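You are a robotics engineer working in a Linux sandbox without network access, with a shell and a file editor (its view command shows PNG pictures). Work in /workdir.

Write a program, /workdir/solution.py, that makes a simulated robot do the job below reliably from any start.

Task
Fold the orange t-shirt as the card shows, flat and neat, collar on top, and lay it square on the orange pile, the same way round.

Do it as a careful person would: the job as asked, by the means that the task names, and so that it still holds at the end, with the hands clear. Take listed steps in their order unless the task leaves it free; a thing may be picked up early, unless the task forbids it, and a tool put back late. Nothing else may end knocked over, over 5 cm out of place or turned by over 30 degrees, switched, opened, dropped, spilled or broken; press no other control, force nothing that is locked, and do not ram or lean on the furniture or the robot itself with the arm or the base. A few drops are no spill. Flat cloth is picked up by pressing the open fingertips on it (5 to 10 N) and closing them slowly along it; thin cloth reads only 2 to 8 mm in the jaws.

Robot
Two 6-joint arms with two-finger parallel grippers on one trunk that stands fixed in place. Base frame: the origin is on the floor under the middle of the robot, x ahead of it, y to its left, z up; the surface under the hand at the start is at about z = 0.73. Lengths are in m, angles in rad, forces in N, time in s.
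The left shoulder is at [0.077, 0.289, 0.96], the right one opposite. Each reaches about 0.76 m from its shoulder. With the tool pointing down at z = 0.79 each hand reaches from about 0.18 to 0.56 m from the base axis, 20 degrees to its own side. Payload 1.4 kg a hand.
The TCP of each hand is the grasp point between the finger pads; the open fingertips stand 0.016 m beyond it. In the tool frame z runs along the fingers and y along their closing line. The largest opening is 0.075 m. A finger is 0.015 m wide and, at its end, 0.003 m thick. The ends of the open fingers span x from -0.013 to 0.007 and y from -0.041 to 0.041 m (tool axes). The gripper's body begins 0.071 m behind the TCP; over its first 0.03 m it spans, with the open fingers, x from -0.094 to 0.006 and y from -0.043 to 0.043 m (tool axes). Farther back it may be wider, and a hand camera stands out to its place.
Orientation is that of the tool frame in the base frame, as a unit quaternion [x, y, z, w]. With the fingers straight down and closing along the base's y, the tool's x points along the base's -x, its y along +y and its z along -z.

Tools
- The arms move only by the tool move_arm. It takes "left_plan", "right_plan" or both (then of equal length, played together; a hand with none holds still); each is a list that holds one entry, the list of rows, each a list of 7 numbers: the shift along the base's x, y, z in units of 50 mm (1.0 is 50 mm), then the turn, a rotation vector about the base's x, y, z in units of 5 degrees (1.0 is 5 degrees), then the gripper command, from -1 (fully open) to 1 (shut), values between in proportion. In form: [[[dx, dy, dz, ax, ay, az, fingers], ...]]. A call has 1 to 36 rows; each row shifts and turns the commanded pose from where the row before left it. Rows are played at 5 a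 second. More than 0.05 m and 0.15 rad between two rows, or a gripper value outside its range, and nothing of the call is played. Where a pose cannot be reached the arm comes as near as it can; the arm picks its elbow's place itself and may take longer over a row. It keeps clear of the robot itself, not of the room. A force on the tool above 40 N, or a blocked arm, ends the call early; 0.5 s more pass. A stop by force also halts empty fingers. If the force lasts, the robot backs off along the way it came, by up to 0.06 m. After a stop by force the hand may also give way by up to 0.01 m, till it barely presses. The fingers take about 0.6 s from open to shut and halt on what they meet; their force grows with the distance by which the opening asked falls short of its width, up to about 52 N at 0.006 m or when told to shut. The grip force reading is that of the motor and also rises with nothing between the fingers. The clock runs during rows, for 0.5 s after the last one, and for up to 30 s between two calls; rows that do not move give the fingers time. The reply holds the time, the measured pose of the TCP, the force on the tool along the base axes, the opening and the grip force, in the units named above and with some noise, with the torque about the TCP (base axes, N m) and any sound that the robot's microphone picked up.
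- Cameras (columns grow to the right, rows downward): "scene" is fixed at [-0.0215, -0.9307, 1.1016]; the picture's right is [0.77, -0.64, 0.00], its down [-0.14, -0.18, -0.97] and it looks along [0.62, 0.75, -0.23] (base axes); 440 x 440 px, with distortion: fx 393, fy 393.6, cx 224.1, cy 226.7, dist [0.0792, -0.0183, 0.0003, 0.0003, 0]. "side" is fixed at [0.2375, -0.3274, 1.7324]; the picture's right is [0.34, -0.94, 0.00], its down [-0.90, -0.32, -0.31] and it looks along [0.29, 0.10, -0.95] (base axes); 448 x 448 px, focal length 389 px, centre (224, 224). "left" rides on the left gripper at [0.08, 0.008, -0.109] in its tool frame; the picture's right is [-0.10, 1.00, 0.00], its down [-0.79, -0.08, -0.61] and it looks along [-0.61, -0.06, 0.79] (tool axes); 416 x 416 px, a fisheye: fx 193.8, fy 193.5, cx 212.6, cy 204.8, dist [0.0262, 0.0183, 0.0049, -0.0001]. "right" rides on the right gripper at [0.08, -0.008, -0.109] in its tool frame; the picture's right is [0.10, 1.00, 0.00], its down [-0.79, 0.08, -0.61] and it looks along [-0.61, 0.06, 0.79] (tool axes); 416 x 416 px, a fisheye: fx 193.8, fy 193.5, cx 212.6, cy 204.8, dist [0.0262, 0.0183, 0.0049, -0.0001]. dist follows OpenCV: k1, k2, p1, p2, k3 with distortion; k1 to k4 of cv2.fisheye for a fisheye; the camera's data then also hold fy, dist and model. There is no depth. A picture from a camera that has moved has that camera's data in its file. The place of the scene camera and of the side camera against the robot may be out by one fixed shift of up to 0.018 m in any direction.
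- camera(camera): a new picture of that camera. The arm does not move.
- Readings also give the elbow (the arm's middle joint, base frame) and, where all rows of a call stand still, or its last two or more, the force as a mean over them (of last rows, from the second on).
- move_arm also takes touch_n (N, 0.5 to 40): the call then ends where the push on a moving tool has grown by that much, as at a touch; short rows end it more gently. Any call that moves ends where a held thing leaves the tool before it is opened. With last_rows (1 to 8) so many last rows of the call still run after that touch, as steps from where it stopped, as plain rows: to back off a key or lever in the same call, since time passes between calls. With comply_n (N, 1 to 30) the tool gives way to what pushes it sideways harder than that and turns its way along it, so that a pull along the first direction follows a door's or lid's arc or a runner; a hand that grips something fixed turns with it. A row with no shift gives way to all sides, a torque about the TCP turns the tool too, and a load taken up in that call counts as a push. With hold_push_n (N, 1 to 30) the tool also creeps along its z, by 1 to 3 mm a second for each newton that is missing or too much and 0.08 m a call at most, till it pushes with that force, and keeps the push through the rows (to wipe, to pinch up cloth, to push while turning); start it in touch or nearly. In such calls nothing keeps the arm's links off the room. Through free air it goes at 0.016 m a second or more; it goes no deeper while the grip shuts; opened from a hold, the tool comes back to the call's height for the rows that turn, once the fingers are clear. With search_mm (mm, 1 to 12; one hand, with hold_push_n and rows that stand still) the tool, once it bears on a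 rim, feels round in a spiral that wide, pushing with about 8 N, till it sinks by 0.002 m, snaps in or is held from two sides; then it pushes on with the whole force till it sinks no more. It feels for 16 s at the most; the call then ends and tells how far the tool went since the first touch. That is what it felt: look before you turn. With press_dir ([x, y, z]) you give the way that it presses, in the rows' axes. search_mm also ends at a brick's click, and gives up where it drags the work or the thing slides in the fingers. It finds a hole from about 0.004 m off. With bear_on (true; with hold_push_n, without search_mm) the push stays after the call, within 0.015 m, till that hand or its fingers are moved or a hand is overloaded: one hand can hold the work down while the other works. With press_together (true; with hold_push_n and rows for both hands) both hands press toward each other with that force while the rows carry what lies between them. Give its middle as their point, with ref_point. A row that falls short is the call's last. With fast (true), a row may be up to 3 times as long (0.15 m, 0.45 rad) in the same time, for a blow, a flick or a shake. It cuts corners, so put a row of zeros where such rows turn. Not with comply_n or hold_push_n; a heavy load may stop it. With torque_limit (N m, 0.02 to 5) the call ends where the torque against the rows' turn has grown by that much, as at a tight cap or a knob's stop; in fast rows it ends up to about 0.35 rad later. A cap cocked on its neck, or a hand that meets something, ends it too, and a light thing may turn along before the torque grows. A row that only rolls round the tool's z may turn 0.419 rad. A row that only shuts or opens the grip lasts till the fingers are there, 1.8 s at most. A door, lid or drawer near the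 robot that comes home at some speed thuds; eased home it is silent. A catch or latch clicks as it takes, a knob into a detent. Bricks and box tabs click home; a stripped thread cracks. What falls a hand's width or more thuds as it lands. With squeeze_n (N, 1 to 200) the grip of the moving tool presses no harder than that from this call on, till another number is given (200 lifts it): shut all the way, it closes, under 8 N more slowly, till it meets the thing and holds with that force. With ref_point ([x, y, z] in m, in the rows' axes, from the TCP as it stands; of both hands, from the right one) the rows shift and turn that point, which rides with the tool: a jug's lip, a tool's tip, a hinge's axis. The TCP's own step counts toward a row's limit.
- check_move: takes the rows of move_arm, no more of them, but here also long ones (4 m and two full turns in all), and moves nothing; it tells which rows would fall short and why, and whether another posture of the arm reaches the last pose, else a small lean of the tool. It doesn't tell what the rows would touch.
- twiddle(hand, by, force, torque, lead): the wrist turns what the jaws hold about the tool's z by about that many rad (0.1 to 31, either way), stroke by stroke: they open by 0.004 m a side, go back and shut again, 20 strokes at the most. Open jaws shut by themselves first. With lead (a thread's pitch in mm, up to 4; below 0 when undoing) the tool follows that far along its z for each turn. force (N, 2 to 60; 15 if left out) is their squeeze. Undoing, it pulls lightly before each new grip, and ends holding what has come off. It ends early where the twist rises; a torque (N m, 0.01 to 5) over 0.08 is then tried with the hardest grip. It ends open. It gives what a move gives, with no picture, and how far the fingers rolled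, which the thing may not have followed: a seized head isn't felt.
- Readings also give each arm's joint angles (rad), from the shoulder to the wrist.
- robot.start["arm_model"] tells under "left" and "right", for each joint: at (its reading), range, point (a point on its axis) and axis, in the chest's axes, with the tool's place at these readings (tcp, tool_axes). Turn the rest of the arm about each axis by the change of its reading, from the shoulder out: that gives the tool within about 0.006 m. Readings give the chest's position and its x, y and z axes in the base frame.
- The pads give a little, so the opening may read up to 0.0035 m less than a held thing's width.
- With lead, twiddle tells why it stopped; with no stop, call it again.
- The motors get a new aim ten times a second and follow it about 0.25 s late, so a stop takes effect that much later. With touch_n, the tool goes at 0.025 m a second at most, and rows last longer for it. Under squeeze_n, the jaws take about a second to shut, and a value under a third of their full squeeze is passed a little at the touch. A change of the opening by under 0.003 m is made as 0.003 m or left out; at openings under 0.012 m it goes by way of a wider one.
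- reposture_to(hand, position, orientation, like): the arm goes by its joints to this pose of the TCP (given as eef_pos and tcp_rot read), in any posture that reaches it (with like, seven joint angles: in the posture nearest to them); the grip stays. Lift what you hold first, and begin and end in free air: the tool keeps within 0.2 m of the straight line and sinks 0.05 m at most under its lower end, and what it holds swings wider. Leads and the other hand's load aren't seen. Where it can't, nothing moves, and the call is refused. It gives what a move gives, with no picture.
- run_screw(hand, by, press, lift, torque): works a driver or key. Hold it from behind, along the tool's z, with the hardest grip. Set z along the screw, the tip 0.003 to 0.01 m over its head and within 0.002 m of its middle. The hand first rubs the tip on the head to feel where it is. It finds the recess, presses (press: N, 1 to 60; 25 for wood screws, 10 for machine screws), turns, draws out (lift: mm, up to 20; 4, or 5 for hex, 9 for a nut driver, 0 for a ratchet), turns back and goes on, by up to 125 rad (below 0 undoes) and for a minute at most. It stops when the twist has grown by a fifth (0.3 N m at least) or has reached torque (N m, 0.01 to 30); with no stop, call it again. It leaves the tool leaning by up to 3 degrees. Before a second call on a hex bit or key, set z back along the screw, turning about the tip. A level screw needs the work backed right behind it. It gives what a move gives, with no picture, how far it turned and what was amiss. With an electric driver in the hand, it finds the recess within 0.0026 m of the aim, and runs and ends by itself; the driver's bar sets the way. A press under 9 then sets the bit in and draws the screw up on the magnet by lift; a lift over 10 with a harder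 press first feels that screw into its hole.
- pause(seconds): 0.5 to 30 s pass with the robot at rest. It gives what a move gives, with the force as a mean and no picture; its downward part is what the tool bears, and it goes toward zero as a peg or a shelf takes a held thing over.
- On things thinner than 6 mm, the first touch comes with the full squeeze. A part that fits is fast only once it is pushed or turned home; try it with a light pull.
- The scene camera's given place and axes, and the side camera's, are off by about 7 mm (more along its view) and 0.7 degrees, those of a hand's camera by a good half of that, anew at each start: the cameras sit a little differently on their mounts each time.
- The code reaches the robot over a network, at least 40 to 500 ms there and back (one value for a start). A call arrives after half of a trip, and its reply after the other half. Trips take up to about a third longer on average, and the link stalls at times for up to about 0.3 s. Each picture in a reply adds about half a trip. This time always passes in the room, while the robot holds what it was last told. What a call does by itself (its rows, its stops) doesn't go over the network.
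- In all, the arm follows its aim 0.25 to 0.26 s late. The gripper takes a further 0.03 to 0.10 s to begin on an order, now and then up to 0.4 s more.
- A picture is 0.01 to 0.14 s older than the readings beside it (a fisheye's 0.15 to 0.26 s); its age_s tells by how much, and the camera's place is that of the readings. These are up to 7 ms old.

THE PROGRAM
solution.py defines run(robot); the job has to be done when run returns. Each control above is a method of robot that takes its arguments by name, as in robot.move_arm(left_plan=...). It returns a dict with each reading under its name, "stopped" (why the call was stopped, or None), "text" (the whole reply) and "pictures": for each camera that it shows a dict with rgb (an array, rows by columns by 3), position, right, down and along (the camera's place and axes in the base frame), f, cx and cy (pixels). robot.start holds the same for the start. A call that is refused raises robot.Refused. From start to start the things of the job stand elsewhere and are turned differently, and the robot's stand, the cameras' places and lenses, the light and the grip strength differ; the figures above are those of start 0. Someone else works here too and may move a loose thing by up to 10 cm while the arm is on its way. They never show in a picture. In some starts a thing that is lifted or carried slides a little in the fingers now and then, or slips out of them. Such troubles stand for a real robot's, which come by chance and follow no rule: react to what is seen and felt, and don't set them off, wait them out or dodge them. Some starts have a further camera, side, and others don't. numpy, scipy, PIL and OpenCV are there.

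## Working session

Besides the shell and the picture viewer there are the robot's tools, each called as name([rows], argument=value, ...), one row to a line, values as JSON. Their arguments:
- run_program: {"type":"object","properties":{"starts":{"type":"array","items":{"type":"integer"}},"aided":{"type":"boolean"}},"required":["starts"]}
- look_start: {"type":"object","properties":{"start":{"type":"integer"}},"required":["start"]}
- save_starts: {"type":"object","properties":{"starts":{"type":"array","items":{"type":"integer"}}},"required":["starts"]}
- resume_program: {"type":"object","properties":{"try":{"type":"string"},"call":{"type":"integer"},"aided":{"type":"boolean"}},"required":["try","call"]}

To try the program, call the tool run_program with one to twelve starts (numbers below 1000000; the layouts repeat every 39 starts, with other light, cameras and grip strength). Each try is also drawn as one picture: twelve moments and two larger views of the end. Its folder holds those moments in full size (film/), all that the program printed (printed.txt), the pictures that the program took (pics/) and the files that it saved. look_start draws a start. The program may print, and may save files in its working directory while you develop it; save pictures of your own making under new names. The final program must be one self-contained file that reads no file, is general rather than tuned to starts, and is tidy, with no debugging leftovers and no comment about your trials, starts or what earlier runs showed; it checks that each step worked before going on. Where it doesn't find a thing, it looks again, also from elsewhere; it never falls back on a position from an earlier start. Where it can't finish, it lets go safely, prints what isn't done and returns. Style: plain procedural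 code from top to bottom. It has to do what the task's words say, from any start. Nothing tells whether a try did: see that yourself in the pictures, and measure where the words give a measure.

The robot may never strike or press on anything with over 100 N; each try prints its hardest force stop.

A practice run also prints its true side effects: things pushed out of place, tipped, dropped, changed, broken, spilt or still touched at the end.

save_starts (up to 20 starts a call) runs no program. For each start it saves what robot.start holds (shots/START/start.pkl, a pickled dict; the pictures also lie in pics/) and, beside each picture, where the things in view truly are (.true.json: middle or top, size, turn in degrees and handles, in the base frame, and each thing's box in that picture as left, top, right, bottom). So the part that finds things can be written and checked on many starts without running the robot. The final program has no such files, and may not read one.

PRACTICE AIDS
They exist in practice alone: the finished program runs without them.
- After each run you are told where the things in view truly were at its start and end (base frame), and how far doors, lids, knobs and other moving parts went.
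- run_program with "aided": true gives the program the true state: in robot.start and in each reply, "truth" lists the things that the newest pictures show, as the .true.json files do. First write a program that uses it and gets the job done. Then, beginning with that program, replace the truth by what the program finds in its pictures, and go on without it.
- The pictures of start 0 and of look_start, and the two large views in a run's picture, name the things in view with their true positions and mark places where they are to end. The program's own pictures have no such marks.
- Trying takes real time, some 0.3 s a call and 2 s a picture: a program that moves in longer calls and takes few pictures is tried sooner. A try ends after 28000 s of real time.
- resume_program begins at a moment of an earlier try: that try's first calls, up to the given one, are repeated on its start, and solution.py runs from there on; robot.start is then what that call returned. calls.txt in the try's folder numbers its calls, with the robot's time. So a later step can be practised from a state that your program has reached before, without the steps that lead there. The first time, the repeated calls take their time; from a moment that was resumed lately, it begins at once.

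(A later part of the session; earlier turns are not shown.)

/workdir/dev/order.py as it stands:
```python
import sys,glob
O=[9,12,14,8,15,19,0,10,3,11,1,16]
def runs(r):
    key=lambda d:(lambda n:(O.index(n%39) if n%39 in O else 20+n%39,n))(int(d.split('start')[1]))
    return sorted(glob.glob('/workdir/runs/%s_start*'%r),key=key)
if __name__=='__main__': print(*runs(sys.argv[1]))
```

```bash
cd /workdir; ls runs; ls runs/*024* ; cat dev/fin.py; python3 dev/fin.py 024 end0 end1 end2 mid0; for s in 165 168 170 164 171 175 156 166 159 167 157 172; do echo == $s; grep -hE "^(VAR|MID|AGAIN|OVERHANG)|^(PINCH|HOLD) turn_over" runs/*024*/*start$s*/log.txt | tr '\n' ';'; echo; done
```

```text
002_start0
004_start14
004_start16
004_start5
005_start4
005_start43
006_start121
006_start160
006_start4
006_start43
006_start82
007_start0
007_start12
007_start14
007_start15
007_start16
007_start39
007_start4
007_start47
007_start55
007_start6
007_start8
007_start9
008_start0
008_start12
008_start16
008_start39
008_start4
008_start47
008_start78
008_start8
008_start86
008_start9
009_start0
009_start12
009_start14
009_start15
009_start16
009_start19
009_start39
009_start47
009_start55
009_start8
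009_start86
009_start9
010_start0
010_start1
010_start10
010_start11
010_start12
010_start14
010_start15
010_start16
010_start19
010_start3
010_start8
010_start9
011_start0
011_start1
011_start10
011_start11
011_start12
011_start14
011_start15
011_start16
011_start19
011_start3
011_start8
011_start9
012_start0
012_start1
012_start10
012_start11
012_start12
012_start14
012_start15
012_start16
012_start19
012_start3
012_start8
012_start9
013_start0
013_start1
013_start10
013_start11
013_start12
013_start14
013_start15
013_start16
013_start19
013_start3
013_start8
013_start9
014_start0
014_start1
014_start10
014_start11
014_start12
014_start14
014_start15
014_start16
014_start19
014_start3
014_start8
014_start9
015_start39
015_start47
015_start48
015_start49
015_start51
015_start53
015_start54
015_start58
016_start16
017_start16
018_start16
019_start16
020_start16
021_start16
022_start78
022_start79
022_start81
022_start86
022_start87
022_start88
022_start89
022_start90
022_start92
022_start93
022_start94
022_start97
023_start117
023_start118
023_start120
023_start125
023_start126
023_start127
023_start128
023_start129
023_start131
023_start132
023_start133
023_start136
024_start156
024_start157
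024_start159
024_start164
024_start165
024_start166
024_start167
024_start168
024_start170
024_start171
024_start172
024_start175
runs/024_start156:
calls.txt
film
film.png
hover_fold_hem_up.pkl
hover_fold_second_side.pkl
hover_turn_collar_away.pkl
hover_turn_face_down.pkl
hover_turn_over_onto_pile.pkl
hover_turn_round.pkl
hover_turn_sideways.pkl
log.txt
pics
printed.txt
rec.pkl
set_end1.pkl
set_end2.pkl
set_flat.pkl
set_flipped.pkl
set_half.pkl
set_mid0.pkl
set_mid1.pkl
set_packet.pkl
set_round.pkl
set_sides.pkl
set_strip.pkl
set_turned.pkl
solution.py
state.pkl
v01_flat.jpg
v02_flat_scene.jpg
v03_turned.jpg
v04_turned_scene.jpg
v05_flipped.jpg
v06_flipped_scene.jpg
v07_sides.jpg
v08_sides_scene.jpg
v09_strip.jpg
v10_strip_scene.jpg
v11_packet.jpg
v12_packet_scene.jpg
v13_half.jpg
v14_half_scene.jpg
v15_round.jpg
v16_round_scene.jpg
v17_round.jpg
v18_round_scene.jpg
v19_round.jpg
v20_round_scene.jpg
v21_carry0_scene.jpg
v22_mid0_scene.jpg
v23_carry1_scene.jpg
v24_mid1_scene.jpg
v25_laid_right.jpg
v26_laid_scene.jpg
v27_end0_scene.jpg
v28_end1_scene.jpg
v29_end2_scene.jpg

runs/024_start157:
calls.txt
film
film.png
hover_fold_hem_up.pkl
hover_fold_second_side.pkl
hover_turn_collar_away.pkl
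hover_turn_face_down.pkl
hover_turn_over_onto_pile.pkl
hover_turn_round.pkl
hover_turn_sideways.pkl
log.txt
pics
printed.txt
rec.pkl
set_end1.pkl
set_end2.pkl
set_flat.pkl
set_flipped.pkl
set_half.pkl
set_mid0.pkl
set_mid1.pkl
set_mid2.pkl
set_packet.pkl
set_round.pkl
set_sides.pkl
set_strip.pkl
set_turned.pkl
solution.py
state.pkl
v01_flat.jpg
v02_flat_scene.jpg
v03_turned.jpg
v04_turned_scene.jpg
v05_flipped.jpg
v06_flipped_scene.jpg
v07_sides.jpg
v08_sides_scene.jpg
v09_strip.jpg
v10_strip_scene.jpg
v11_packet.jpg
v12_packet_scene.jpg
v13_half.jpg
v14_half_scene.jpg
v15_round.jpg
v16_round_scene.jpg
v17_round.jpg
v18_round_scene.jpg
v19_carry0_scene.jpg
v20_mid0_scene.jpg
v21_carry1_scene.jpg
v22_mid1_scene.jpg
v23_carry2_scene.jpg
v24_mid2_scene.jpg
v25_laid_right.jpg
v26_laid_scene.jpg
v27_end0_scene.jpg
v28_end1_scene.jpg
v29_end2_scene.jpg

runs/024_start159:
calls.txt
film
film.png
hover_fold_hem_up.pkl
hover_fold_second_side.pkl
hover_turn_collar_away.pkl
hover_turn_face_down.pkl
hover_turn_over_onto_pile.pkl
hover_turn_round.pkl
hover_turn_sideways.pkl
log.txt
pics
printed.txt
rec.pkl
set_end1.pkl
set_end2.pkl
set_flat.pkl
set_flipped.pkl
set_half.pkl
set_mid0.pkl
set_mid1.pkl
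set_packet.pkl
set_round.pkl
set_sides.pkl
set_strip.pkl
set_turned.pkl
solution.py
state.pkl
v01_flat.jpg
v02_flat_scene.jpg
v03_turned.jpg
v04_turned_scene.jpg
v05_flipped.jpg
v06_flipped_scene.jpg
v07_sides.jpg
v08_sides_scene.jpg
v09_strip.jpg
v10_strip_scene.jpg
v11_packet.jpg
v12_packet_scene.jpg
v13_half.jpg
v14_half_scene.jpg
v15_round.jpg
v16_round_scene.jpg
v17_round.jpg
v18_round_scene.jpg
v19_carry0_scene.jpg
v20_mid0_scene.jpg
v21_carry1_scene.jpg
v22_mid1_scene.jpg
v23_laid_right.jpg
v24_laid_scene.jpg
v25_end0_scene.jpg
v26_end1_scene.jpg
v27_end2_scene.jpg

runs/024_start164:
calls.txt
film
film.png
hover_fold_hem_up.pkl
hover_fold_second_side.pkl
hover_turn_collar_away.pkl
hover_turn_face_down.pkl
hover_turn_over_onto_pile.pkl
hover_turn_round.pkl
hover_turn_sideways.pkl
log.txt
pics
printed.txt
rec.pkl
set_end1.pkl
set_end2.pkl
set_flat.pkl
set_flipped.pkl
set_half.pkl
set_mid0.pkl
set_packet.pkl
set_round.pkl
set_sides.pkl
set_strip.pkl
set_turned.pkl
solution.py
state.pkl
v01_flat.jpg
v02_flat_scene.jpg
v03_turned.jpg
v04_turned_scene.jpg
v05_flipped.jpg
v06_flipped_scene.jpg
v07_sides.jpg
v08_sides_scene.jpg
v09_strip.jpg
v10_strip_scene.jpg
v11_packet.jpg
v12_packet_scene.jpg
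v13_half.jpg
v14_half_scene.jpg
v15_round.jpg
v16_round_scene.jpg
v17_round.jpg
v18_round_scene.jpg
v19_round.jpg
v20_round_scene.jpg
v21_carry0_scene.jpg
v22_mid0_scene.jpg
v23_laid_right.jpg
v24_laid_scene.jpg
v25_end0_scene.jpg
v26_end1_scene.jpg
v27_end2_scene.jpg

runs/024_start165:
calls.txt
film
film.png
hover_fold_hem_up.pkl
hover_fold_second_side.pkl
hover_turn_collar_away.pkl
hover_turn_face_down.pkl
hover_turn_over_onto_pile.pkl
hover_turn_round.pkl
hover_turn_sideways.pkl
log.txt
pics
printed.txt
rec.pkl
set_end1.pkl
set_end2.pkl
set_flat.pkl
set_flipped.pkl
set_half.pkl
set_mid0.pkl
set_packet.pkl
set_round.pkl
set_sides.pkl
set_strip.pkl
set_turned.pkl
solution.py
state.pkl
v01_flat.jpg
v02_flat_scene.jpg
v03_turned.jpg
v04_turned_scene.jpg
v05_flipped.jpg
v06_flipped_scene.jpg
v07_sides.jpg
v08_sides_scene.jpg
v09_strip.jpg
v10_strip_scene.jpg
v11_packet.jpg
v12_packet_scene.jpg
v13_half.jpg
v14_half_scene.jpg
v15_round.jpg
v16_round_scene.jpg
v17_round.jpg
v18_round_scene.jpg
v19_round.jpg
v20_round_scene.jpg
v21_round.jpg
v22_round_scene.jpg
v23_carry0_scene.jpg
v24_mid0_scene.jpg
v25_laid_right.jpg
v26_laid_scene.jpg
v27_end0_scene.jpg
v28_end1_scene.jpg
v29_end2_scene.jpg

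runs/024_start166:
calls.txt
film
film.png
hover_fold_hem_up.pkl
hover_fold_second_side.pkl
hover_turn_collar_away.pkl
hover_turn_face_down.pkl
hover_turn_over_onto_pile.pkl
hover_turn_round.pkl
hover_turn_sideways.pkl
log.txt
pics
printed.txt
rec.pkl
set_end1.pkl
set_end2.pkl
set_flat.pkl
set_flipped.pkl
set_half.pkl
set_mid0.pkl
set_mid1.pkl
set_packet.pkl
set_round.pkl
set_sides.pkl
set_strip.pkl
set_turned.pkl
solution.py
state.pkl
v01_flat.jpg
v02_flat_scene.jpg
v03_turned.jpg
v04_turned_scene.jpg
v05_flipped.jpg
v06_flipped_scene.jpg
v07_sides.jpg
v08_sides_scene.jpg
v09_strip.jpg
v10_strip_scene.jpg
v11_packet.jpg
v12_packet_scene.jpg
v13_half.jpg
v14_half_scene.jpg
v15_round.jpg
v16_round_scene.jpg
v17_round.jpg
v18_round_scene.jpg
v19_carry0_scene.jpg
v20_mid0_scene.jpg
v21_carry1_scene.jpg
v22_mid1_scene.jpg
v23_laid_right.jpg
v24_laid_scene.jpg
v25_end0_scene.jpg
v26_end1_scene.jpg
v27_end2_scene.jpg

runs/024_start167:
calls.txt
film
film.png
hover_fold_hem_up.pkl
hover_fold_second_side.pkl
hover_turn_collar_away.pkl
hover_turn_face_down.pkl
hover_turn_over_onto_pile.pkl
hover_turn_round.pkl
hover_turn_sideways.pkl
log.txt
pics
printed.txt
rec.pkl
set_end1.pkl
set_end2.pkl
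set_flat.pkl
set_flipped.pkl
set_half.pkl
set_mid0.pkl
set_packet.pkl
set_round.pkl
set_sides.pkl
set_strip.pkl
set_turned.pkl
solution.py
state.pkl
v01_flat.jpg
v02_flat_scene.jpg
v03_turned.jpg
v04_turned_scene.jpg
v05_flipped.jpg
v06_flipped_scene.jpg
v07_sides.jpg
v08_sides_scene.jpg
v09_strip.jpg
v10_strip_scene.jpg
v11_packet.jpg
v12_packet_scene.jpg
v13_half.jpg
v14_half_scene.jpg
v15_round.jpg
v16_round_scene.jpg
v17_round.jpg
v18_round_scene.jpg
v19_carry0_scene.jpg
v20_mid0_scene.jpg
v21_laid_right.jpg
v22_laid_scene.jpg
v23_end0_scene.jpg
v24_end1_scene.jpg
v25_end2_scene.jpg

runs/024_start168:
calls.txt
film
film.png
hover_fold_hem_up.pkl
hover_fold_second_side.pkl
hover_turn_collar_away.pkl
hover_turn_face_down.pkl
hover_turn_over_onto_pile.pkl
hover_turn_round.pkl
hover_turn_sideways.pkl
log.txt
pics
printed.txt
rec.pkl
set_end1.pkl
set_end2.pkl
set_flat.pkl
set_flipped.pkl
set_half.pkl
set_mid0.pkl
set_packet.pkl
set_round.pkl
set_sides.pkl
set_strip.pkl
set_turned.pkl
solution.py
state.pkl
v01_flat.jpg
v02_flat_scene.jpg
v03_turned.jpg
v04_turned_scene.jpg
v05_flipped.jpg
v06_flipped_scene.jpg
v07_sides.jpg
v08_sides_scene.jpg
v09_strip.jpg
v10_strip_scene.jpg
v11_packet.jpg
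v12_packet_scene.jpg
v13_half.jpg
v14_half_scene.jpg
v15_round.jpg
v16_round_scene.jpg
v17_round.jpg
v18_round_scene.jpg
v19_carry0_scene.jpg
v20_mid0_scene.jpg
v21_laid_right.jpg
v22_laid_scene.jpg
v23_end0_scene.jpg
v24_end1_scene.jpg
v25_end2_scene.jpg

runs/024_start170:
calls.txt
film
film.png
hover_fold_hem_up.pkl
hover_fold_second_side.pkl
hover_turn_collar_away.pkl
hover_turn_face_down.pkl
hover_turn_over_onto_pile.pkl
hover_turn_round.pkl
hover_turn_sideways.pkl
log.txt
pics
printed.txt
rec.pkl
set_end1.pkl
set_end2.pkl
set_flat.pkl
set_flipped.pkl
set_half.pkl
set_mid0.pkl
set_mid1.pkl
set_mid2.pkl
set_packet.pkl
set_round.pkl
set_sides.pkl
set_strip.pkl
set_turned.pkl
solution.py
state.pkl
v01_flat.jpg
v02_flat_scene.jpg
v03_turned.jpg
v04_turned_scene.jpg
v05_flipped.jpg
v06_flipped_scene.jpg
v07_sides.jpg
v08_sides_scene.jpg
v09_strip.jpg
v10_strip_scene.jpg
v11_packet.jpg
v12_packet_scene.jpg
v13_half.jpg
v14_half_scene.jpg
v15_round.jpg
v16_round_scene.jpg
v17_round.jpg
v18_round_scene.jpg
v19_carry0_scene.jpg
v20_mid0_scene.jpg
v21_carry1_scene.jpg
v22_mid1_scene.jpg
v23_carry2_scene.jpg
v24_mid2_scene.jpg
v25_laid_right.jpg
v26_laid_scene.jpg
v27_end0_scene.jpg
v28_end1_scene.jpg
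v29_end2_scene.jpg

runs/024_start171:
calls.txt
film
film.png
hover_fold_hem_up.pkl
hover_fold_second_side.pkl
hover_turn_collar_away.pkl
hover_turn_face_down.pkl
hover_turn_over_onto_pile.pkl
hover_turn_round.pkl
hover_turn_sideways.pkl
log.txt
pics
printed.txt
rec.pkl
set_end1.pkl
set_end2.pkl
set_flat.pkl
set_flipped.pkl
set_half.pkl
set_mid0.pkl
set_mid1.pkl
set_mid2.pkl
set_packet.pkl
set_round.pkl
set_sides.pkl
set_strip.pkl
set_turned.pkl
solution.py
state.pkl
v01_flat.jpg
v02_flat_scene.jpg
v03_turned.jpg
v04_turned_scene.jpg
v05_flipped.jpg
v06_flipped_scene.jpg
v07_sides.jpg
v08_sides_scene.jpg
v09_strip.jpg
v10_strip_scene.jpg
v11_packet.jpg
v12_packet_scene.jpg
v13_half.jpg
v14_half_scene.jpg
v15_round.jpg
v16_round_scene.jpg
v17_round.jpg
v18_round_scene.jpg
v19_carry0_scene.jpg
v20_mid0_scene.jpg
v21_carry1_scene.jpg
v22_mid1_scene.jpg
v23_carry2_scene.jpg
v24_mid2_scene.jpg
v25_laid_right.jpg
v26_laid_scene.jpg
v27_end0_scene.jpg
v28_end1_scene.jpg
v29_end2_scene.jpg

runs/024_start172:
calls.txt
film
film.png
hover_fold_hem_up.pkl
hover_fold_second_side.pkl
hover_turn_collar_away.pkl
hover_turn_face_down.pkl
hover_turn_over_onto_pile.pkl
hover_turn_round.pkl
hover_turn_sideways.pkl
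log.txt
pics
printed.txt
rec.pkl
set_end1.pkl
set_end2.pkl
set_flat.pkl
set_flipped.pkl
set_half.pkl
set_mid0.pkl
set_packet.pkl
set_round.pkl
set_sides.pkl
set_strip.pkl
set_turned.pkl
solution.py
state.pkl
v01_flat.jpg
v02_flat_scene.jpg
v03_turned.jpg
v04_turned_scene.jpg
v05_flipped.jpg
v06_flipped_scene.jpg
v07_sides.jpg
v08_sides_scene.jpg
v09_strip.jpg
v10_strip_scene.jpg
v11_packet.jpg
v12_packet_scene.jpg
v13_half.jpg
v14_half_scene.jpg
v15_round.jpg
v16_round_scene.jpg
v17_round.jpg
v18_round_scene.jpg
v19_carry0_scene.jpg
v20_mid0_scene.jpg
v21_laid_right.jpg
v22_laid_scene.jpg
v23_end0_scene.jpg
v24_end1_scene.jpg
v25_end2_scene.jpg

runs/024_start175:
calls.txt
film
film.png
hover_fold_hem_up.pkl
hover_fold_second_side.pkl
hover_turn_collar_away.pkl
hover_turn_face_down.pkl
hover_turn_over_onto_pile.pkl
hover_turn_round.pkl
hover_turn_sideways.pkl
log.txt
pics
printed.txt
rec.pkl
set_end1.pkl
set_end2.pkl
set_flat.pkl
set_flipped.pkl
set_half.pkl
set_mid0.pkl
set_packet.pkl
set_round.pkl
set_sides.pkl
set_strip.pkl
set_turned.pkl
solution.py
state.pkl
v01_flat.jpg
v02_flat_scene.jpg
v03_turned.jpg
v04_turned_scene.jpg
v05_flipped.jpg
v06_flipped_scene.jpg
v07_sides.jpg
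v08_sides_scene.jpg
v09_strip.jpg
v10_strip_scene.jpg
v11_packet.jpg
v12_packet_scene.jpg
v13_half.jpg
v14_half_scene.jpg
v15_round.jpg
v16_round_scene.jpg
v17_round.jpg
v18_round_scene.jpg
v19_carry0_scene.jpg
v20_mid0_scene.jpg
v21_laid_right.jpg
v22_laid_scene.jpg
v23_end0_scene.jpg
v24_end1_scene.jpg
v25_end2_scene.jpg
"""fin.py RUN [snap]: final corners in the pile's frame, sorted: fold left/right, far left/right"""
import sys;sys.path.insert(0,'/workdir/dev')
from tl import *
def quad(t,fr):
    C=np.array(local(fr,t['corners'],0.771));return [C[np.argmax(C[:,0]*a+C[:,1]*b)] for a,b in((-1,1),(-1,-1),(1,1),(1,-1))]
if __name__=='__main__':
  for run in sys.argv[1].split(','):
    for d in order.runs(run):
        n=int(d.split('start')[1]);T=load(d);tp=truths.pile(n)[0];p0=np.r_[tp['centre'][:2],np.radians(tp['yaw']+90)]
        log=open(d+'/log.txt').read();w=re.findall(r"PINCH turn_over_onto_pile \['(.*)', '(.*)'\]",log)
        for k in sys.argv[2:] or ['end2']:
            t=T.get(k)
            if not t: print(n,var(d),'-');continue
            fr=t.get('pile',p0);q=quad(t,fr);nk=local(fr,t['neck'],0.771)[0];own=np.array(local(fr,t['own_corners'],0.771))
            print('%3d %-5s fold u %4d %4d v %4d %4d | far u %4d %4d v %4d %4d | neck %4d %3d %3d | top %2d | hem u %4d %4d z %3d | yaw %3d'%(n,k,q[0][0],q[1][0],q[0][1],q[1][1],q[2][0],q[3][0],q[2][1],q[3][1],*nk,round(t['top_z']*1000-771),own[0,0],own[1,0],own[:,2].min(),np.degrees(p0[2])),*( ['%.1f'%(1000*float(x)) for x in w[-1]] if w else []),'A%d'%log.count('AGAIN'),'S%d'%log.count('\nSTOP'),var(d))
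165 end0  fold u -128 -112 v   94 -114 | far u   75  114 v  106  -77 | neck   98   3   8 | top 45 | hem u   81   75 z  10 | yaw  13 6.4 6.9 A0 S1 shift 1 skew 0 pleat 0.061
165 end1  fold u -128 -112 v   94 -114 | far u   75  114 v  106  -77 | neck  103   8   5 | top 38 | hem u   81   75 z   9 | yaw  13 6.4 6.9 A0 S1 shift 1 skew 0 pleat 0.061
165 end2  fold u -130 -115 v   94 -111 | far u   79  114 v  105  -81 | neck  108  10   4 | top 26 | hem u   82   76 z   9 | yaw  13 6.4 6.9 A0 S1 shift 1 skew 0 pleat 0.061
165 mid0  fold u -149 -138 v   85 -116 | far u  -14    2 v  107  -89 | neck  -22  -3 106 | top 125 | hem u  -16   -7 z  40 | yaw  13 6.4 6.9 A0 S1 shift 1 skew 0 pleat 0.061
168 end0  fold u -122 -108 v   94 -105 | far u   98  113 v   98  -84 | neck  117   9   3 | top 36 | hem u   93   87 z  13 | yaw   1 8.4 6.6 A0 S0 shift 0 skew 0.8 pleat 0.061
168 end1  fold u -122 -108 v   94 -105 | far u   99  111 v   98  -86 | neck  117   9   2 | top 33 | hem u   93   87 z  13 | yaw   1 8.4 6.6 A0 S0 shift 0 skew 0.8 pleat 0.061
168 end2  fold u -112 -103 v   95 -102 | far u  107  118 v  101  -92 | neck  124   7  -4 | top 30 | hem u   95   91 z   7 | yaw   1 8.4 6.6 A0 S0 shift 0 skew 0.8 pleat 0.061
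168 mid0  fold u -147 -129 v   83 -108 | far u    1    6 v   89  -91 | neck  -25   6 102 | top 122 | hem u   -5   13 z  54 | yaw   1 8.4 6.6 A0 S0 shift 0 skew 0.8 pleat 0.061
170 end0  fold u -120 -105 v  129  -64 | far u   81  114 v   99  -81 | neck  109   8   2 | top 45 | hem u   64  -65 z -30 | yaw  14 5.9 4.4 A0 S0 shift 0.5 skew 0.4 pleat 0.061
170 end1  fold u -120 -105 v  129  -64 | far u   82  114 v  100  -81 | neck  109   8   2 | top 45 | hem u   64  -65 z -30 | yaw  14 5.9 4.4 A0 S0 shift 0.5 skew 0.4 pleat 0.061
170 end2  fold u -123  -98 v  127  -74 | far u   82  110 v  105  -84 | neck  106  10   2 | top 37 | hem u   62  -64 z -29 | yaw  14 5.9 4.4 A0 S0 shift 0.5 skew 0.4 pleat 0.061
170 mid0  fold u -161  -96 v   98 -100 | far u  -73   -4 v  167 -100 | neck  -27   3  90 | top 122 | hem u    6  -82 z -33 | yaw  14 5.9 4.4 A0 S0 shift 0.5 skew 0.4 pleat 0.061
164 end0  fold u  -94 -120 v   82  -99 | far u  101  112 v  100  -85 | neck  120   3   2 | top 53 | hem u   77   76 z  10 | yaw  14 7.8 6.9 A0 S0 shift 1 skew 0 pleat 0.067
164 end1  fold u  -94 -120 v   82  -98 | far u  102  111 v  101  -86 | neck  120   3   2 | top 53 | hem u   77   76 z  10 | yaw  14 7.8 6.9 A0 S0 shift 1 skew 0 pleat 0.067
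164 end2  fold u  -92 -119 v   85  -99 | far u  106  111 v  105  -94 | neck  124   2  -1 | top 43 | hem u   79   77 z  10 | yaw  14 7.8 6.9 A0 S0 shift 1 skew 0 pleat 0.067
164 mid0  fold u -133 -138 v   79 -105 | far u  -16  -12 v   91  -99 | neck  -32  -5  94 | top 125 | hem u  -19  -13 z  52 | yaw  14 7.8 6.9 A0 S0 shift 1 skew 0 pleat 0.067
171 end0  fold u -123  -81 v   99 -100 | far u   96  111 v  109  -93 | neck  121  15   3 | top 47 | hem u   68  -44 z -21 | yaw   5 6.3 4.1 A0 S0 shift 0 skew 0.8 pleat 0.067
171 end1  fold u -123  -81 v   99 -100 | far u   96  111 v  110  -93 | neck  121  15   3 | top 47 | hem u   68  -44 z -21 | yaw   5 6.3 4.1 A0 S0 shift 0 skew 0.8 pleat 0.067
171 end2  fold u -129  -78 v  103 -105 | far u   95  110 v  109  -91 | neck  118  16   2 | top 38 | hem u   66  -43 z -21 | yaw   5 6.3 4.1 A0 S0 shift 0 skew 0.8 pleat 0.067
171 mid0  fold u -154 -108 v   93 -109 | far u   -6   -1 v   96 -102 | neck  -25   1 101 | top 122 | hem u  -13  -56 z -16 | yaw   5 6.3 4.1 A0 S0 shift 0 skew 0.8 pleat 0.067
175 end0  fold u -108 -121 v  111  -75 | far u  114   96 v   93 -103 | neck  122   0   1 | top 45 | hem u   81  -79 z   1 | yaw  -1 8.2 6.2 A0 S0 shift 0.5 skew 0.4 pleat 0.067
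175 end1  fold u -107 -121 v  111  -76 | far u  114   97 v   93 -103 | neck  122   0   1 | top 44 | hem u   81  -79 z   1 | yaw  -1 8.2 6.2 A0 S0 shift 0.5 skew 0.4 pleat 0.067
175 end2  fold u  -60  -82 v  117  -81 | far u  155  141 v   69 -106 | neck  120  -9 -38 | top 37 | hem u  101  -83 z   1 | yaw  -1 8.2 6.2 A0 S0 shift 0.5 skew 0.4 pleat 0.067
175 mid0  fold u -156 -132 v   97  -97 | far u  -19  -12 v   94 -101 | neck  -29   0 101 | top 126 | hem u  -12 -103 z   2 | yaw  -1 8.2 6.2 A0 S0 shift 0.5 skew 0.4 pleat 0.067
156 end0  fold u -130 -120 v  127  -50 | far u   84  110 v  103  -83 | neck  108  11   2 | top 48 | hem u   76  -62 z -31 | yaw   2 4.7 5.5 A0 S1 shift 1 skew 0 pleat 0.061
156 end1  fold u -130 -119 v  127  -49 | far u   87  110 v  101  -83 | neck  109  10   2 | top 47 | hem u   76  -62 z -31 | yaw   2 4.7 5.5 A0 S1 shift 1 skew 0 pleat 0.061
156 end2  fold u -132 -122 v  125  -49 | far u   89  110 v  103  -84 | neck  109   9   2 | top 41 | hem u   74  -62 z -30 | yaw   2 4.7 5.5 A0 S1 shift 1 skew 0 pleat 0.061
156 mid0  fold u  -88  -71 v  183 -101 | far u  -88   -2 v  183  -91 | neck  -29   8 103 | top 121 | hem u  -20  -88 z -31 | yaw   2 4.7 5.5 A0 S1 shift 1 skew 0 pleat 0.061
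166 end0  fold u -127 -122 v  146  -28 | far u  107  133 v  100  -81 | neck  120  14  10 | top 54 | hem u   91 -119 z -37 | yaw   8 7.6 6.3 A0 S0 shift 0 skew 0.8 pleat 0.061
166 end1  fold u -110  -72 v  156  -31 | far u  154  126 v   60  -83 | neck  132   9 -15 | top 72 | hem u  113 -110 z -38 | yaw   8 7.6 6.3 A0 S0 shift 0 skew 0.8 pleat 0.061
166 end2  fold u -101  -18 v  129  -23 | far u  148  165 v   86  -73 | neck  140   0 -39 | top 48 | hem u  129 -108 z -30 | yaw   8 7.6 6.3 A0 S0 shift 0 skew 0.8 pleat 0.061
166 mid0  fold u -141 -128 v  149  -61 | far u  -12   -3 v  116  -93 | neck  -24  10  92 | top 128 | hem u  -10 -124 z -37 | yaw   8 7.6 6.3 A0 S0 shift 0 skew 0.8 pleat 0.061
159 end0  fold u -103 -117 v  103  -97 | far u  111  108 v   99  -99 | neck  106  25  17 | top 42 | hem u  109  104 z  10 | yaw  -5 8.0 8.0 A0 S0 shift 0.5 skew 0.4 pleat 0.061
159 end1  fold u -102 -116 v  103  -96 | far u  111  108 v  100  -99 | neck  107  23  16 | top 39 | hem u  109  104 z   9 | yaw  -5 8.0 8.0 A0 S0 shift 0.5 skew 0.4 pleat 0.061
159 end2  fold u -103 -113 v  103  -96 | far u  111  108 v  101 -100 | neck  112  22  13 | top 35 | hem u  112  104 z   8 | yaw  -5 8.0 8.0 A0 S0 shift 0.5 skew 0.4 pleat 0.061
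159 mid0  fold u -136 -140 v   91  -97 | far u   -2   -4 v   90 -100 | neck  -31   9  95 | top 130 | hem u  -22  -14 z  53 | yaw  -5 8.0 8.0 A0 S0 shift 0.5 skew 0.4 pleat 0.061
167 end0  fold u -108 -116 v   93 -100 | far u  118  107 v   82  -86 | neck  115  -2   2 | top 34 | hem u  103   85 z  11 | yaw  12 7.8 7.1 A0 S0 shift 1 skew 0 pleat 0.067
167 end1  fold u -108 -116 v   93 -100 | far u  118  107 v   82  -87 | neck  115  -2   2 | top 34 | hem u  103   85 z  11 | yaw  12 7.8 7.1 A0 S0 shift 1 skew 0 pleat 0.067
167 end2  fold u -104 -118 v  103 -100 | far u  108  107 v   94  -93 | neck  116  -2   1 | top 29 | hem u  103   86 z  10 | yaw  12 7.8 7.1 A0 S0 shift 1 skew 0 pleat 0.067
167 mid0  fold u -146 -132 v   83 -110 | far u  -18   -3 v  109  -85 | neck  -30   2  94 | top 123 | hem u  -18  -12 z  51 | yaw  12 7.8 7.1 A0 S0 shift 1 skew 0 pleat 0.067
157 end0  fold u -117 -130 v   90  -94 | far u   99  111 v   97  -86 | neck  114  -4   2 | top 43 | hem u   84   56 z  11 | yaw  21 6.9 6.3 A0 S0 shift 0 skew 0.8 pleat 0.067
157 end1  fold u -116 -131 v   91  -94 | far u  101  111 v   98  -91 | neck  114  -4   2 | top 42 | hem u   85   56 z  11 | yaw  21 6.9 6.3 A0 S0 shift 0 skew 0.8 pleat 0.067
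157 end2  fold u -115 -130 v   94  -93 | far u  104  110 v  103  -98 | neck  118   0   2 | top 31 | hem u   84   59 z  11 | yaw  21 6.9 6.3 A0 S0 shift 0 skew 0.8 pleat 0.067
157 mid0  fold u -144 -132 v   68 -117 | far u  -24    1 v   96  -84 | neck  -30  -1  97 | top 129 | hem u  -21  -12 z  63 | yaw  21 6.9 6.3 A0 S0 shift 0 skew 0.8 pleat 0.067
172 end0  fold u -108 -114 v  105 -103 | far u  115  101 v   89  -96 | neck  118  -4   1 | top 44 | hem u   91   86 z   6 | yaw  -1 7.6 8.1 A0 S1 shift 0.5 skew 0.4 pleat 0.067
172 end1  fold u -108 -114 v  105 -103 | far u  120  101 v   92  -97 | neck  119  -4   0 | top 40 | hem u   91   86 z   6 | yaw  -1 7.6 8.1 A0 S1 shift 0.5 skew 0.4 pleat 0.067
172 end2  fold u -105 -105 v  105 -104 | far u  122  113 v   98  -97 | neck  125  -1  -9 | top 30 | hem u   93   86 z   5 | yaw  -1 7.6 8.1 A0 S1 shift 0.5 skew 0.4 pleat 0.067
172 mid0  fold u -150 -135 v   88 -112 | far u  -22   -5 v   93  -97 | neck  -38   0  94 | top 124 | hem u  -19   -6 z  53 | yaw  -1 7.6 8.1 A0 S1 shift 0.5 skew 0.4 pleat 0.067
== 165

== 168

== 170

== 164

== 171

== 175

== 156

== 166

== 159

== 167

== 157

== 172
grep: runs/*024*/*start165*/log.txt: No such file or directory
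grep: runs/*024*/*start168*/log.txt: No such file or directory
grep: runs/*024*/*start170*/log.txt: No such file or directory
grep: runs/*024*/*start164*/log.txt: No such file or directory
grep: runs/*024*/*start171*/log.txt: No such file or directory
grep: runs/*024*/*start175*/log.txt: No such file or directory
grep: runs/*024*/*start156*/log.txt: No such file or directory
grep: runs/*024*/*start166*/log.txt: No such file or directory
grep: runs/*024*/*start159*/log.txt: No such file or directory
grep: runs/*024*/*start167*/log.txt: No such file or directory
grep: runs/*024*/*start157*/log.txt: No such file or directory
grep: runs/*024*/*start172*/log.txt: No such file or directory
```

```bash
cd /workdir; for s in 165 168 170 164 171 175 156 166 159 167 157 172; do echo == $s; grep -hE "^(MID|AGAIN|OVERHANG|STOP)|^(PINCH|HOLD) turn_over" runs/024_start$s/log.txt | sed 's/turn_over_onto_pile//' | cut -c1-110| tr '\n' ';'; echo; done; cat dev/tl.py
```

```text
== 165
STOP 282.2 stopped in row 4 (left hand): the held thing left the tool; the commanded pose is now the measured ;PINCH  ['0.0064', '0.0069'];HOLD  ['0.0064', '0.0069'];MID mid0 -0.0025;OVERHANG 0.1063;
== 168
PINCH  ['0.0084', '0.0066'];HOLD  ['0.0081', '0.0066'];MID mid0 0.0004;OVERHANG 0.0125;
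== 170
PINCH  ['0.0059', '0.0044'];HOLD  ['0.0048', '0.0044'];MID mid0 0.0255;HOLD  ['0.0048', '0.0044'];MID mid1 0.0203;HOLD  ['0.0048', '0.0044'];MID mid2 0.0032;OVERHANG 0.0315;
== 164
PINCH  ['0.0078', '0.0069'];HOLD  ['0.0078', '0.0069'];MID mid0 0.0035;OVERHANG 0.0179;
== 171
PINCH  ['0.0063', '0.0041'];HOLD  ['0.0062', '0.0041'];MID mid0 0.0059;HOLD  ['0.0062', '0.0041'];MID mid1 0.0058;HOLD  ['0.0062', '0.0041'];MID mid2 0.0061;OVERHANG 0.0157;
== 175
PINCH  ['0.0082', '0.0062'];HOLD  ['0.0080', '0.0060'];MID mid0 0.0013;OVERHANG 0.1186;
== 156
STOP 69.1 stopped in row 4 (left hand): the held thing left the tool; the commanded pose is now the measured o;PINCH  ['0.0047', '0.0055'];HOLD  ['0.0047', '0.0055'];MID mid0 0.0297;HOLD  ['0.0047', '0.0055'];MID mid1 0.0026;OVERHANG 0.0320;
== 166
PINCH  ['0.0076', '0.0063'];HOLD  ['0.0076', '0.0061'];MID mid0 0.0225;HOLD  ['0.0073', '0.0061'];MID mid1 -0.0010;OVERHANG 0.0357;
== 159
PINCH  ['0.0080', '0.0080'];HOLD  ['0.0076', '0.0080'];MID mid0 0.0114;HOLD  ['0.0076', '0.0080'];MID mid1 0.0003;OVERHANG 0.0138;
== 167
PINCH  ['0.0078', '0.0071'];HOLD  ['0.0078', '0.0071'];MID mid0 -0.0015;OVERHANG 0.1071;
== 157
PINCH  ['0.0069', '0.0063'];HOLD  ['0.0069', '0.0063'];MID mid0 -0.0110;HOLD  ['0.0066', '0.0063'];MID mid1 -0.0062;HOLD  ['0.0066', '0.0063'];MID mid2 -0.0072;OVERHANG 0.0144;
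== 172
STOP 220.6 stopped in row 4 (left hand): the held thing left the tool; the commanded pose is now the measured ;PINCH  ['0.0076', '0.0081'];HOLD  ['0.0076', '0.0081'];MID mid0 0.0001;OVERHANG 0.0258;
"""truth records of a run by snap name; car/lai/end in the pile's frame, others in the shirt's found frame"""
import sys,glob,re,ast,numpy as np
sys.path.insert(0,'/workdir/dev');import truths,order
np.set_printoptions(precision=3,suppress=True,linewidth=250)
def load(d):
    T={};pile=None;fr=None;L=open(d+'/log.txt').read().split('\n')
    for l in L:
        if l.startswith('SEE'): fr=np.array(re.findall(r'\[([^\]]*)\]',l)[1].split(),float)
        if l.startswith('   truth'): t=ast.literal_eval(l.split('truth',1)[1].strip());t['frame']=fr;T[t['snap']]=t
    for l in L:
        if l.startswith('   pile'):
            k=l.split()[1];c=ast.literal_eval(re.search(r'\[.*\]',l).group(0))
            if k in T: T[k]['pile']=np.r_[c[:2],np.radians(float(l.split()[-1])+90)]
    return T
def var(d): return ([l.strip()[4:] for l in open(d+'/log.txt') if l.startswith('VAR')]+[''])[0]
def local(f,P,z):
    a=f[2];P=np.atleast_2d(np.array(P,float));R=np.array([[np.cos(a),-np.sin(a)],[np.sin(a),np.cos(a)]])
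    return np.round(np.c_[(P[:,:2]-f[:2])@R,P[:,2]-z]*1000).astype(int).tolist()
if __name__=='__main__':
    for d in order.runs(sys.argv[1]):
        n=int(d.split('start')[1]);T=load(d);print(n,var(d))
        tp=truths.pile(n)[0];p0=np.r_[tp['centre'][:2],np.radians(tp['yaw']+90)]
        for k in sys.argv[2:]:
            t=T.get(k)
            if not t: continue
            on=k[:3] in('car','lai','end','mid');fr=t.get('pile',p0) if on else t['frame']
            f=lambda P:local(fr,P,0.771 if on else 0.73);s=lambda x:str(x).replace(' ','')
            print('   ',k,'corn',s([c[:2] for c in f(t['corners'])]),'own',s(f(t['own_corners'])),'neck',s(f(t['neck'])[0]),'top',t['top_z'],*(['pile moved',s(np.round((fr-p0)*[1e3,1e3,57.3]).astype(int).tolist())] if on else []))
```

```bash
cd /workdir; python3 dev/tl.py 024 packet round carry0 | cut -c1-260
```

```text
165 shift 1 skew 0 pleat 0.061
    packet corn [[119,104],[-108,103],[-111,-100],[120,-99]] own [[-90,59,14],[-70,-32,24],[-41,55,5],[-29,-44,12]] neck [-123,-4,2] top 0.766
    round corn [[-113,-98],[118,-100],[113,106],[-110,104]] own [[-92,60,10],[-71,-32,22],[-44,54,5],[-30,-44,13]] neck [-126,-3,2] top 0.764
    carry0 corn [[-161,-101],[-116,-112],[-121,95],[-157,103]] own [[-152,72,215],[-152,-24,215],[-159,58,153],[-150,-39,157]] neck [-169,2,224] top 1.018 pile moved [0,0,0]
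168 shift 0 skew 0.8 pleat 0.061
    packet corn [[115,95],[-113,100],[-121,-94],[125,-99]] own [[-92,31,8],[-76,-38,13],[-38,56,5],[-34,-59,9]] neck [-128,-1,2] top 0.771
    round corn [[-118,-84],[123,-94],[118,93],[-108,110]] own [[-88,41,8],[-72,-26,13],[-34,64,5],[-30,-52,9]] neck [-125,9,2] top 0.769
    carry0 corn [[-147,-99],[-98,-111],[-138,102],[-156,91]] own [[-142,45,230],[-125,-34,227],[-152,54,164],[-127,-54,177]] neck [-160,11,214] top 1.017 pile moved [0,0,0]
170 shift 0.5 skew 0.4 pleat 0.061
    packet corn [[122,100],[-115,98],[-118,-95],[127,-103]] own [[-81,35,20],[-71,-40,20],[-39,59,5],[-41,-39,10]] neck [-128,3,2] top 0.771
    round corn [[-119,-93],[123,-98],[112,107],[-118,103]] own [[-85,42,16],[-75,-35,20],[-43,62,5],[-42,-37,10]] neck [-131,5,2] top 0.763
    carry0 corn [[-178,-71],[-130,-90],[-73,161],[-86,170]] own [[-135,42,212],[-86,170,-33],[-155,12,111],[-88,19,135]] neck [-169,7,208] top 1.021 pile moved [0,0,0]
164 shift 1 skew 0 pleat 0.067
    packet corn [[118,100],[-108,102],[-117,-106],[120,-108]] own [[-82,44,9],[-72,-43,12],[-34,52,5],[-33,-49,9]] neck [-127,-6,2] top 0.77
    round corn [[-112,-95],[123,-92],[119,104],[-115,105]] own [[-80,55,10],[-69,-27,10],[-35,60,5],[-30,-39,11]] neck [-125,3,2] top 0.764
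    carry0 corn [[-169,-119],[-138,-129],[-108,61],[-155,93]] own [[-154,53,199],[-159,-25,213],[-161,47,143],[-149,-49,165]] neck [-173,2,200] top 1.016 pile moved [0,0,0]
171 shift 0 skew 0.8 pleat 0.067
    packet corn [[116,107],[-119,101],[-113,-93],[122,-102]] own [[-76,46,15],[-74,-34,22],[-44,60,5],[-43,-46,10]] neck [-129,0,2] top 0.772
    round corn [[-105,-97],[121,-99],[119,104],[-117,105]] own [[-73,51,12],[-72,-27,15],[-42,60,5],[-41,-45,9]] neck [-127,3,2] top 0.764
    carry0 corn [[-146,-101],[-78,-65],[-72,117],[-151,97]] own [[-143,53,215],[-72,115,19],[-152,53,170],[-109,-32,175]] neck [-159,8,218] top 1.016 pile moved [0,0,0]
175 shift 0.5 skew 0.4 pleat 0.067
    packet corn [[119,99],[-120,95],[-120,-106],[122,-104]] own [[-72,28,12],[-51,-74,9],[-45,54,5],[-35,-52,14]] neck [-130,-6,2] top 0.769
    round corn [[-117,-89],[124,-93],[121,107],[-115,108]] own [[-71,41,11],[-46,-60,9],[-42,64,5],[-28,-39,16]] neck [-127,7,2] top 0.767
    carry0 corn [[-162,-97],[-83,-41],[-148,102],[-174,81]] own [[-157,36,205],[-103,45,5],[-168,50,168],[-97,11,137]] neck [-173,4,215] top 1.015 pile moved [0,0,0]
156 shift 1 skew 0 pleat 0.061
    packet corn [[119,101],[-115,92],[-122,-94],[125,-102]] own [[-78,47,17],[-77,-18,20],[-43,60,5],[-30,-64,9]] neck [-126,0,2] top 0.769
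    round corn [[-121,-82],[118,-97],[122,96],[-113,105]] own [[-78,62,13],[-77,-5,16],[-43,69,5],[-32,-55,9]] neck [-127,12,2] top 0.767
    carry0 corn [[-154,-95],[-123,-76],[-86,182],[-98,180]] own [[-156,61,215],[-90,186,-30],[-158,16,113],[-76,76,136]] neck [-172,13,220] top 1.02 pile moved [0,0,0]
166 shift 0 skew 0.8 pleat 0.061
    packet corn [[122,107],[-110,107],[-120,-90],[125,-95]] own [[-84,58,16],[-56,-22,14],[-45,52,5],[-35,-45,14]] neck [-124,4,2] top 0.772
    round corn [[-121,-92],[122,-95],[122,101],[-112,104]] own [[-86,59,11],[-59,-26,12],[-45,50,5],[-33,-49,12]] neck [-126,1,2] top 0.772
    carry0 corn [[-156,-97],[-119,-75],[-104,165],[-127,168]] own [[-154,70,229],[-116,168,-5],[-168,41,164],[-99,86,127]] neck [-168,9,218] top 1.023 pile moved [0,0,0]
159 shift 0.5 skew 0.4 pleat 0.061
    packet corn [[121,104],[-110,106],[-114,-83],[120,-91]] own [[-96,45,9],[-86,-13,8],[-31,70,5],[-30,-47,9]] neck [-120,16,2] top 0.77
    round corn [[-118,-95],[110,-103],[110,94],[-114,95]] own [[-101,34,7],[-90,-25,8],[-36,58,5],[-34,-58,9]] neck [-126,5,2] top 0.769
    carry0 corn [[-117,-103],[-115,85],[-160,99],[-164,-99]] own [[-163,56,240],[-169,-15,242],[-162,61,177],[-146,-55,181]] neck [-176,15,218] top 1.025 pile moved [1,0,-1]
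167 shift 1 skew 0 pleat 0.067
    packet corn [[107,101],[-116,89],[-116,-96],[117,-105]] own [[-92,45,8],[-85,-25,12],[-31,59,5],[-27,-64,9]] neck [-123,-2,2] top 0.772
    round corn [[-114,-87],[119,-86],[106,109],[-117,99]] own [[-91,53,8],[-84,-16,12],[-33,68,5],[-24,-55,9]] neck [-124,6,2] top 0.767
    carry0 corn [[-162,-97],[-137,-103],[-130,107],[-151,108]] own [[-155,67,235],[-158,-9,227],[-166,65,159],[-153,-46,174]] neck [-173,12,211] top 1.015 pile moved [0,0,0]
157 shift 0 skew 0.8 pleat 0.067
    packet corn [[121,107],[-113,102],[-119,-92],[127,-98]] own [[-74,40,18],[-60,-44,9],[-41,61,5],[-36,-40,12]] neck [-126,1,2] top 0.767
    round corn [[-120,-97],[122,-103],[120,99],[-114,97]] own [[-79,39,10],[-61,-48,9],[-44,54,5],[-35,-46,11]] neck [-128,-4,2] top 0.762
    carry0 corn [[-167,-100],[-139,-106],[-136,95],[-153,92]] own [[-159,57,219],[-154,-38,202],[-170,57,168],[-147,-38,176]] neck [-171,9,208] top 1.021 pile moved [0,0,0]
172 shift 0.5 skew 0.4 pleat 0.067
    packet corn [[119,93],[-115,93],[-113,-106],[117,-108]] own [[-83,23,18],[-70,-54,24],[-33,50,5],[-36,-57,9]] neck [-125,-7,2] top 0.765
    round corn [[-108,-88],[114,-90],[122,108],[-111,111]] own [[-80,40,17],[-67,-36,22],[-29,67,5],[-31,-41,9]] neck [-121,10,2] top 0.766
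    carry0 corn [[-133,-102],[-122,90],[-167,92],[-157,-111]] own [[-156,31,234],[-148,-46,227],[-170,54,162],[-149,-48,175]] neck [-177,5,218] top 1.014 pile moved [0,0,0]
```

```bash
cd /workdir; cat dev/sh.sh; cat dev/sheet.py; bash dev/sh.sh 024 packet out 4 380
```

```text
#!/bin/bash
# sh.sh run name out [cols size]   (ordered by layout order)
cd /workdir; python3 dev/sheet.py ${4:-4} ${5:-450} $(for d in $(python3 dev/order.py $1); do ls $d/v*_$2.jpg 2>/dev/null | tail -1; done); cp /tmp/s.png /tmp/$3.png
import sys,cv2,numpy as np,os,re
def sheet(files,out,cols=4,size=480):
    ims=[]
    for f in files:
        im=cv2.imread(f);s=size/im.shape[1];im=cv2.resize(im,None,fx=s,fy=s,interpolation=cv2.INTER_CUBIC if s>1 else cv2.INTER_AREA)[:,:size]
        m=re.search(r'start(\d+)',f);t=(m.group(1)+':' if m else '')+os.path.basename(f)[:-4]
        cv2.putText(im,t,(25,30),0,0.55,(0,0,0),4);cv2.putText(im,t,(25,30),0,0.55,(0,255,255),1);ims.append(im)
    rows=[]
    for i in range(0,len(ims),cols):
        r=ims[i:i+cols];H=max(x.shape[0] for x in r);c=np.zeros((H,size*cols,3),np.uint8)
        for k,x in enumerate(r): c[:x.shape[0],k*size:k*size+x.shape[1]]=x
        rows.append(c)
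    cv2.imwrite(out,np.vstack(rows))
if __name__=='__main__':
    sheet(sys.argv[3:],'/tmp/s.png',int(sys.argv[1]),int(sys.argv[2]))
```

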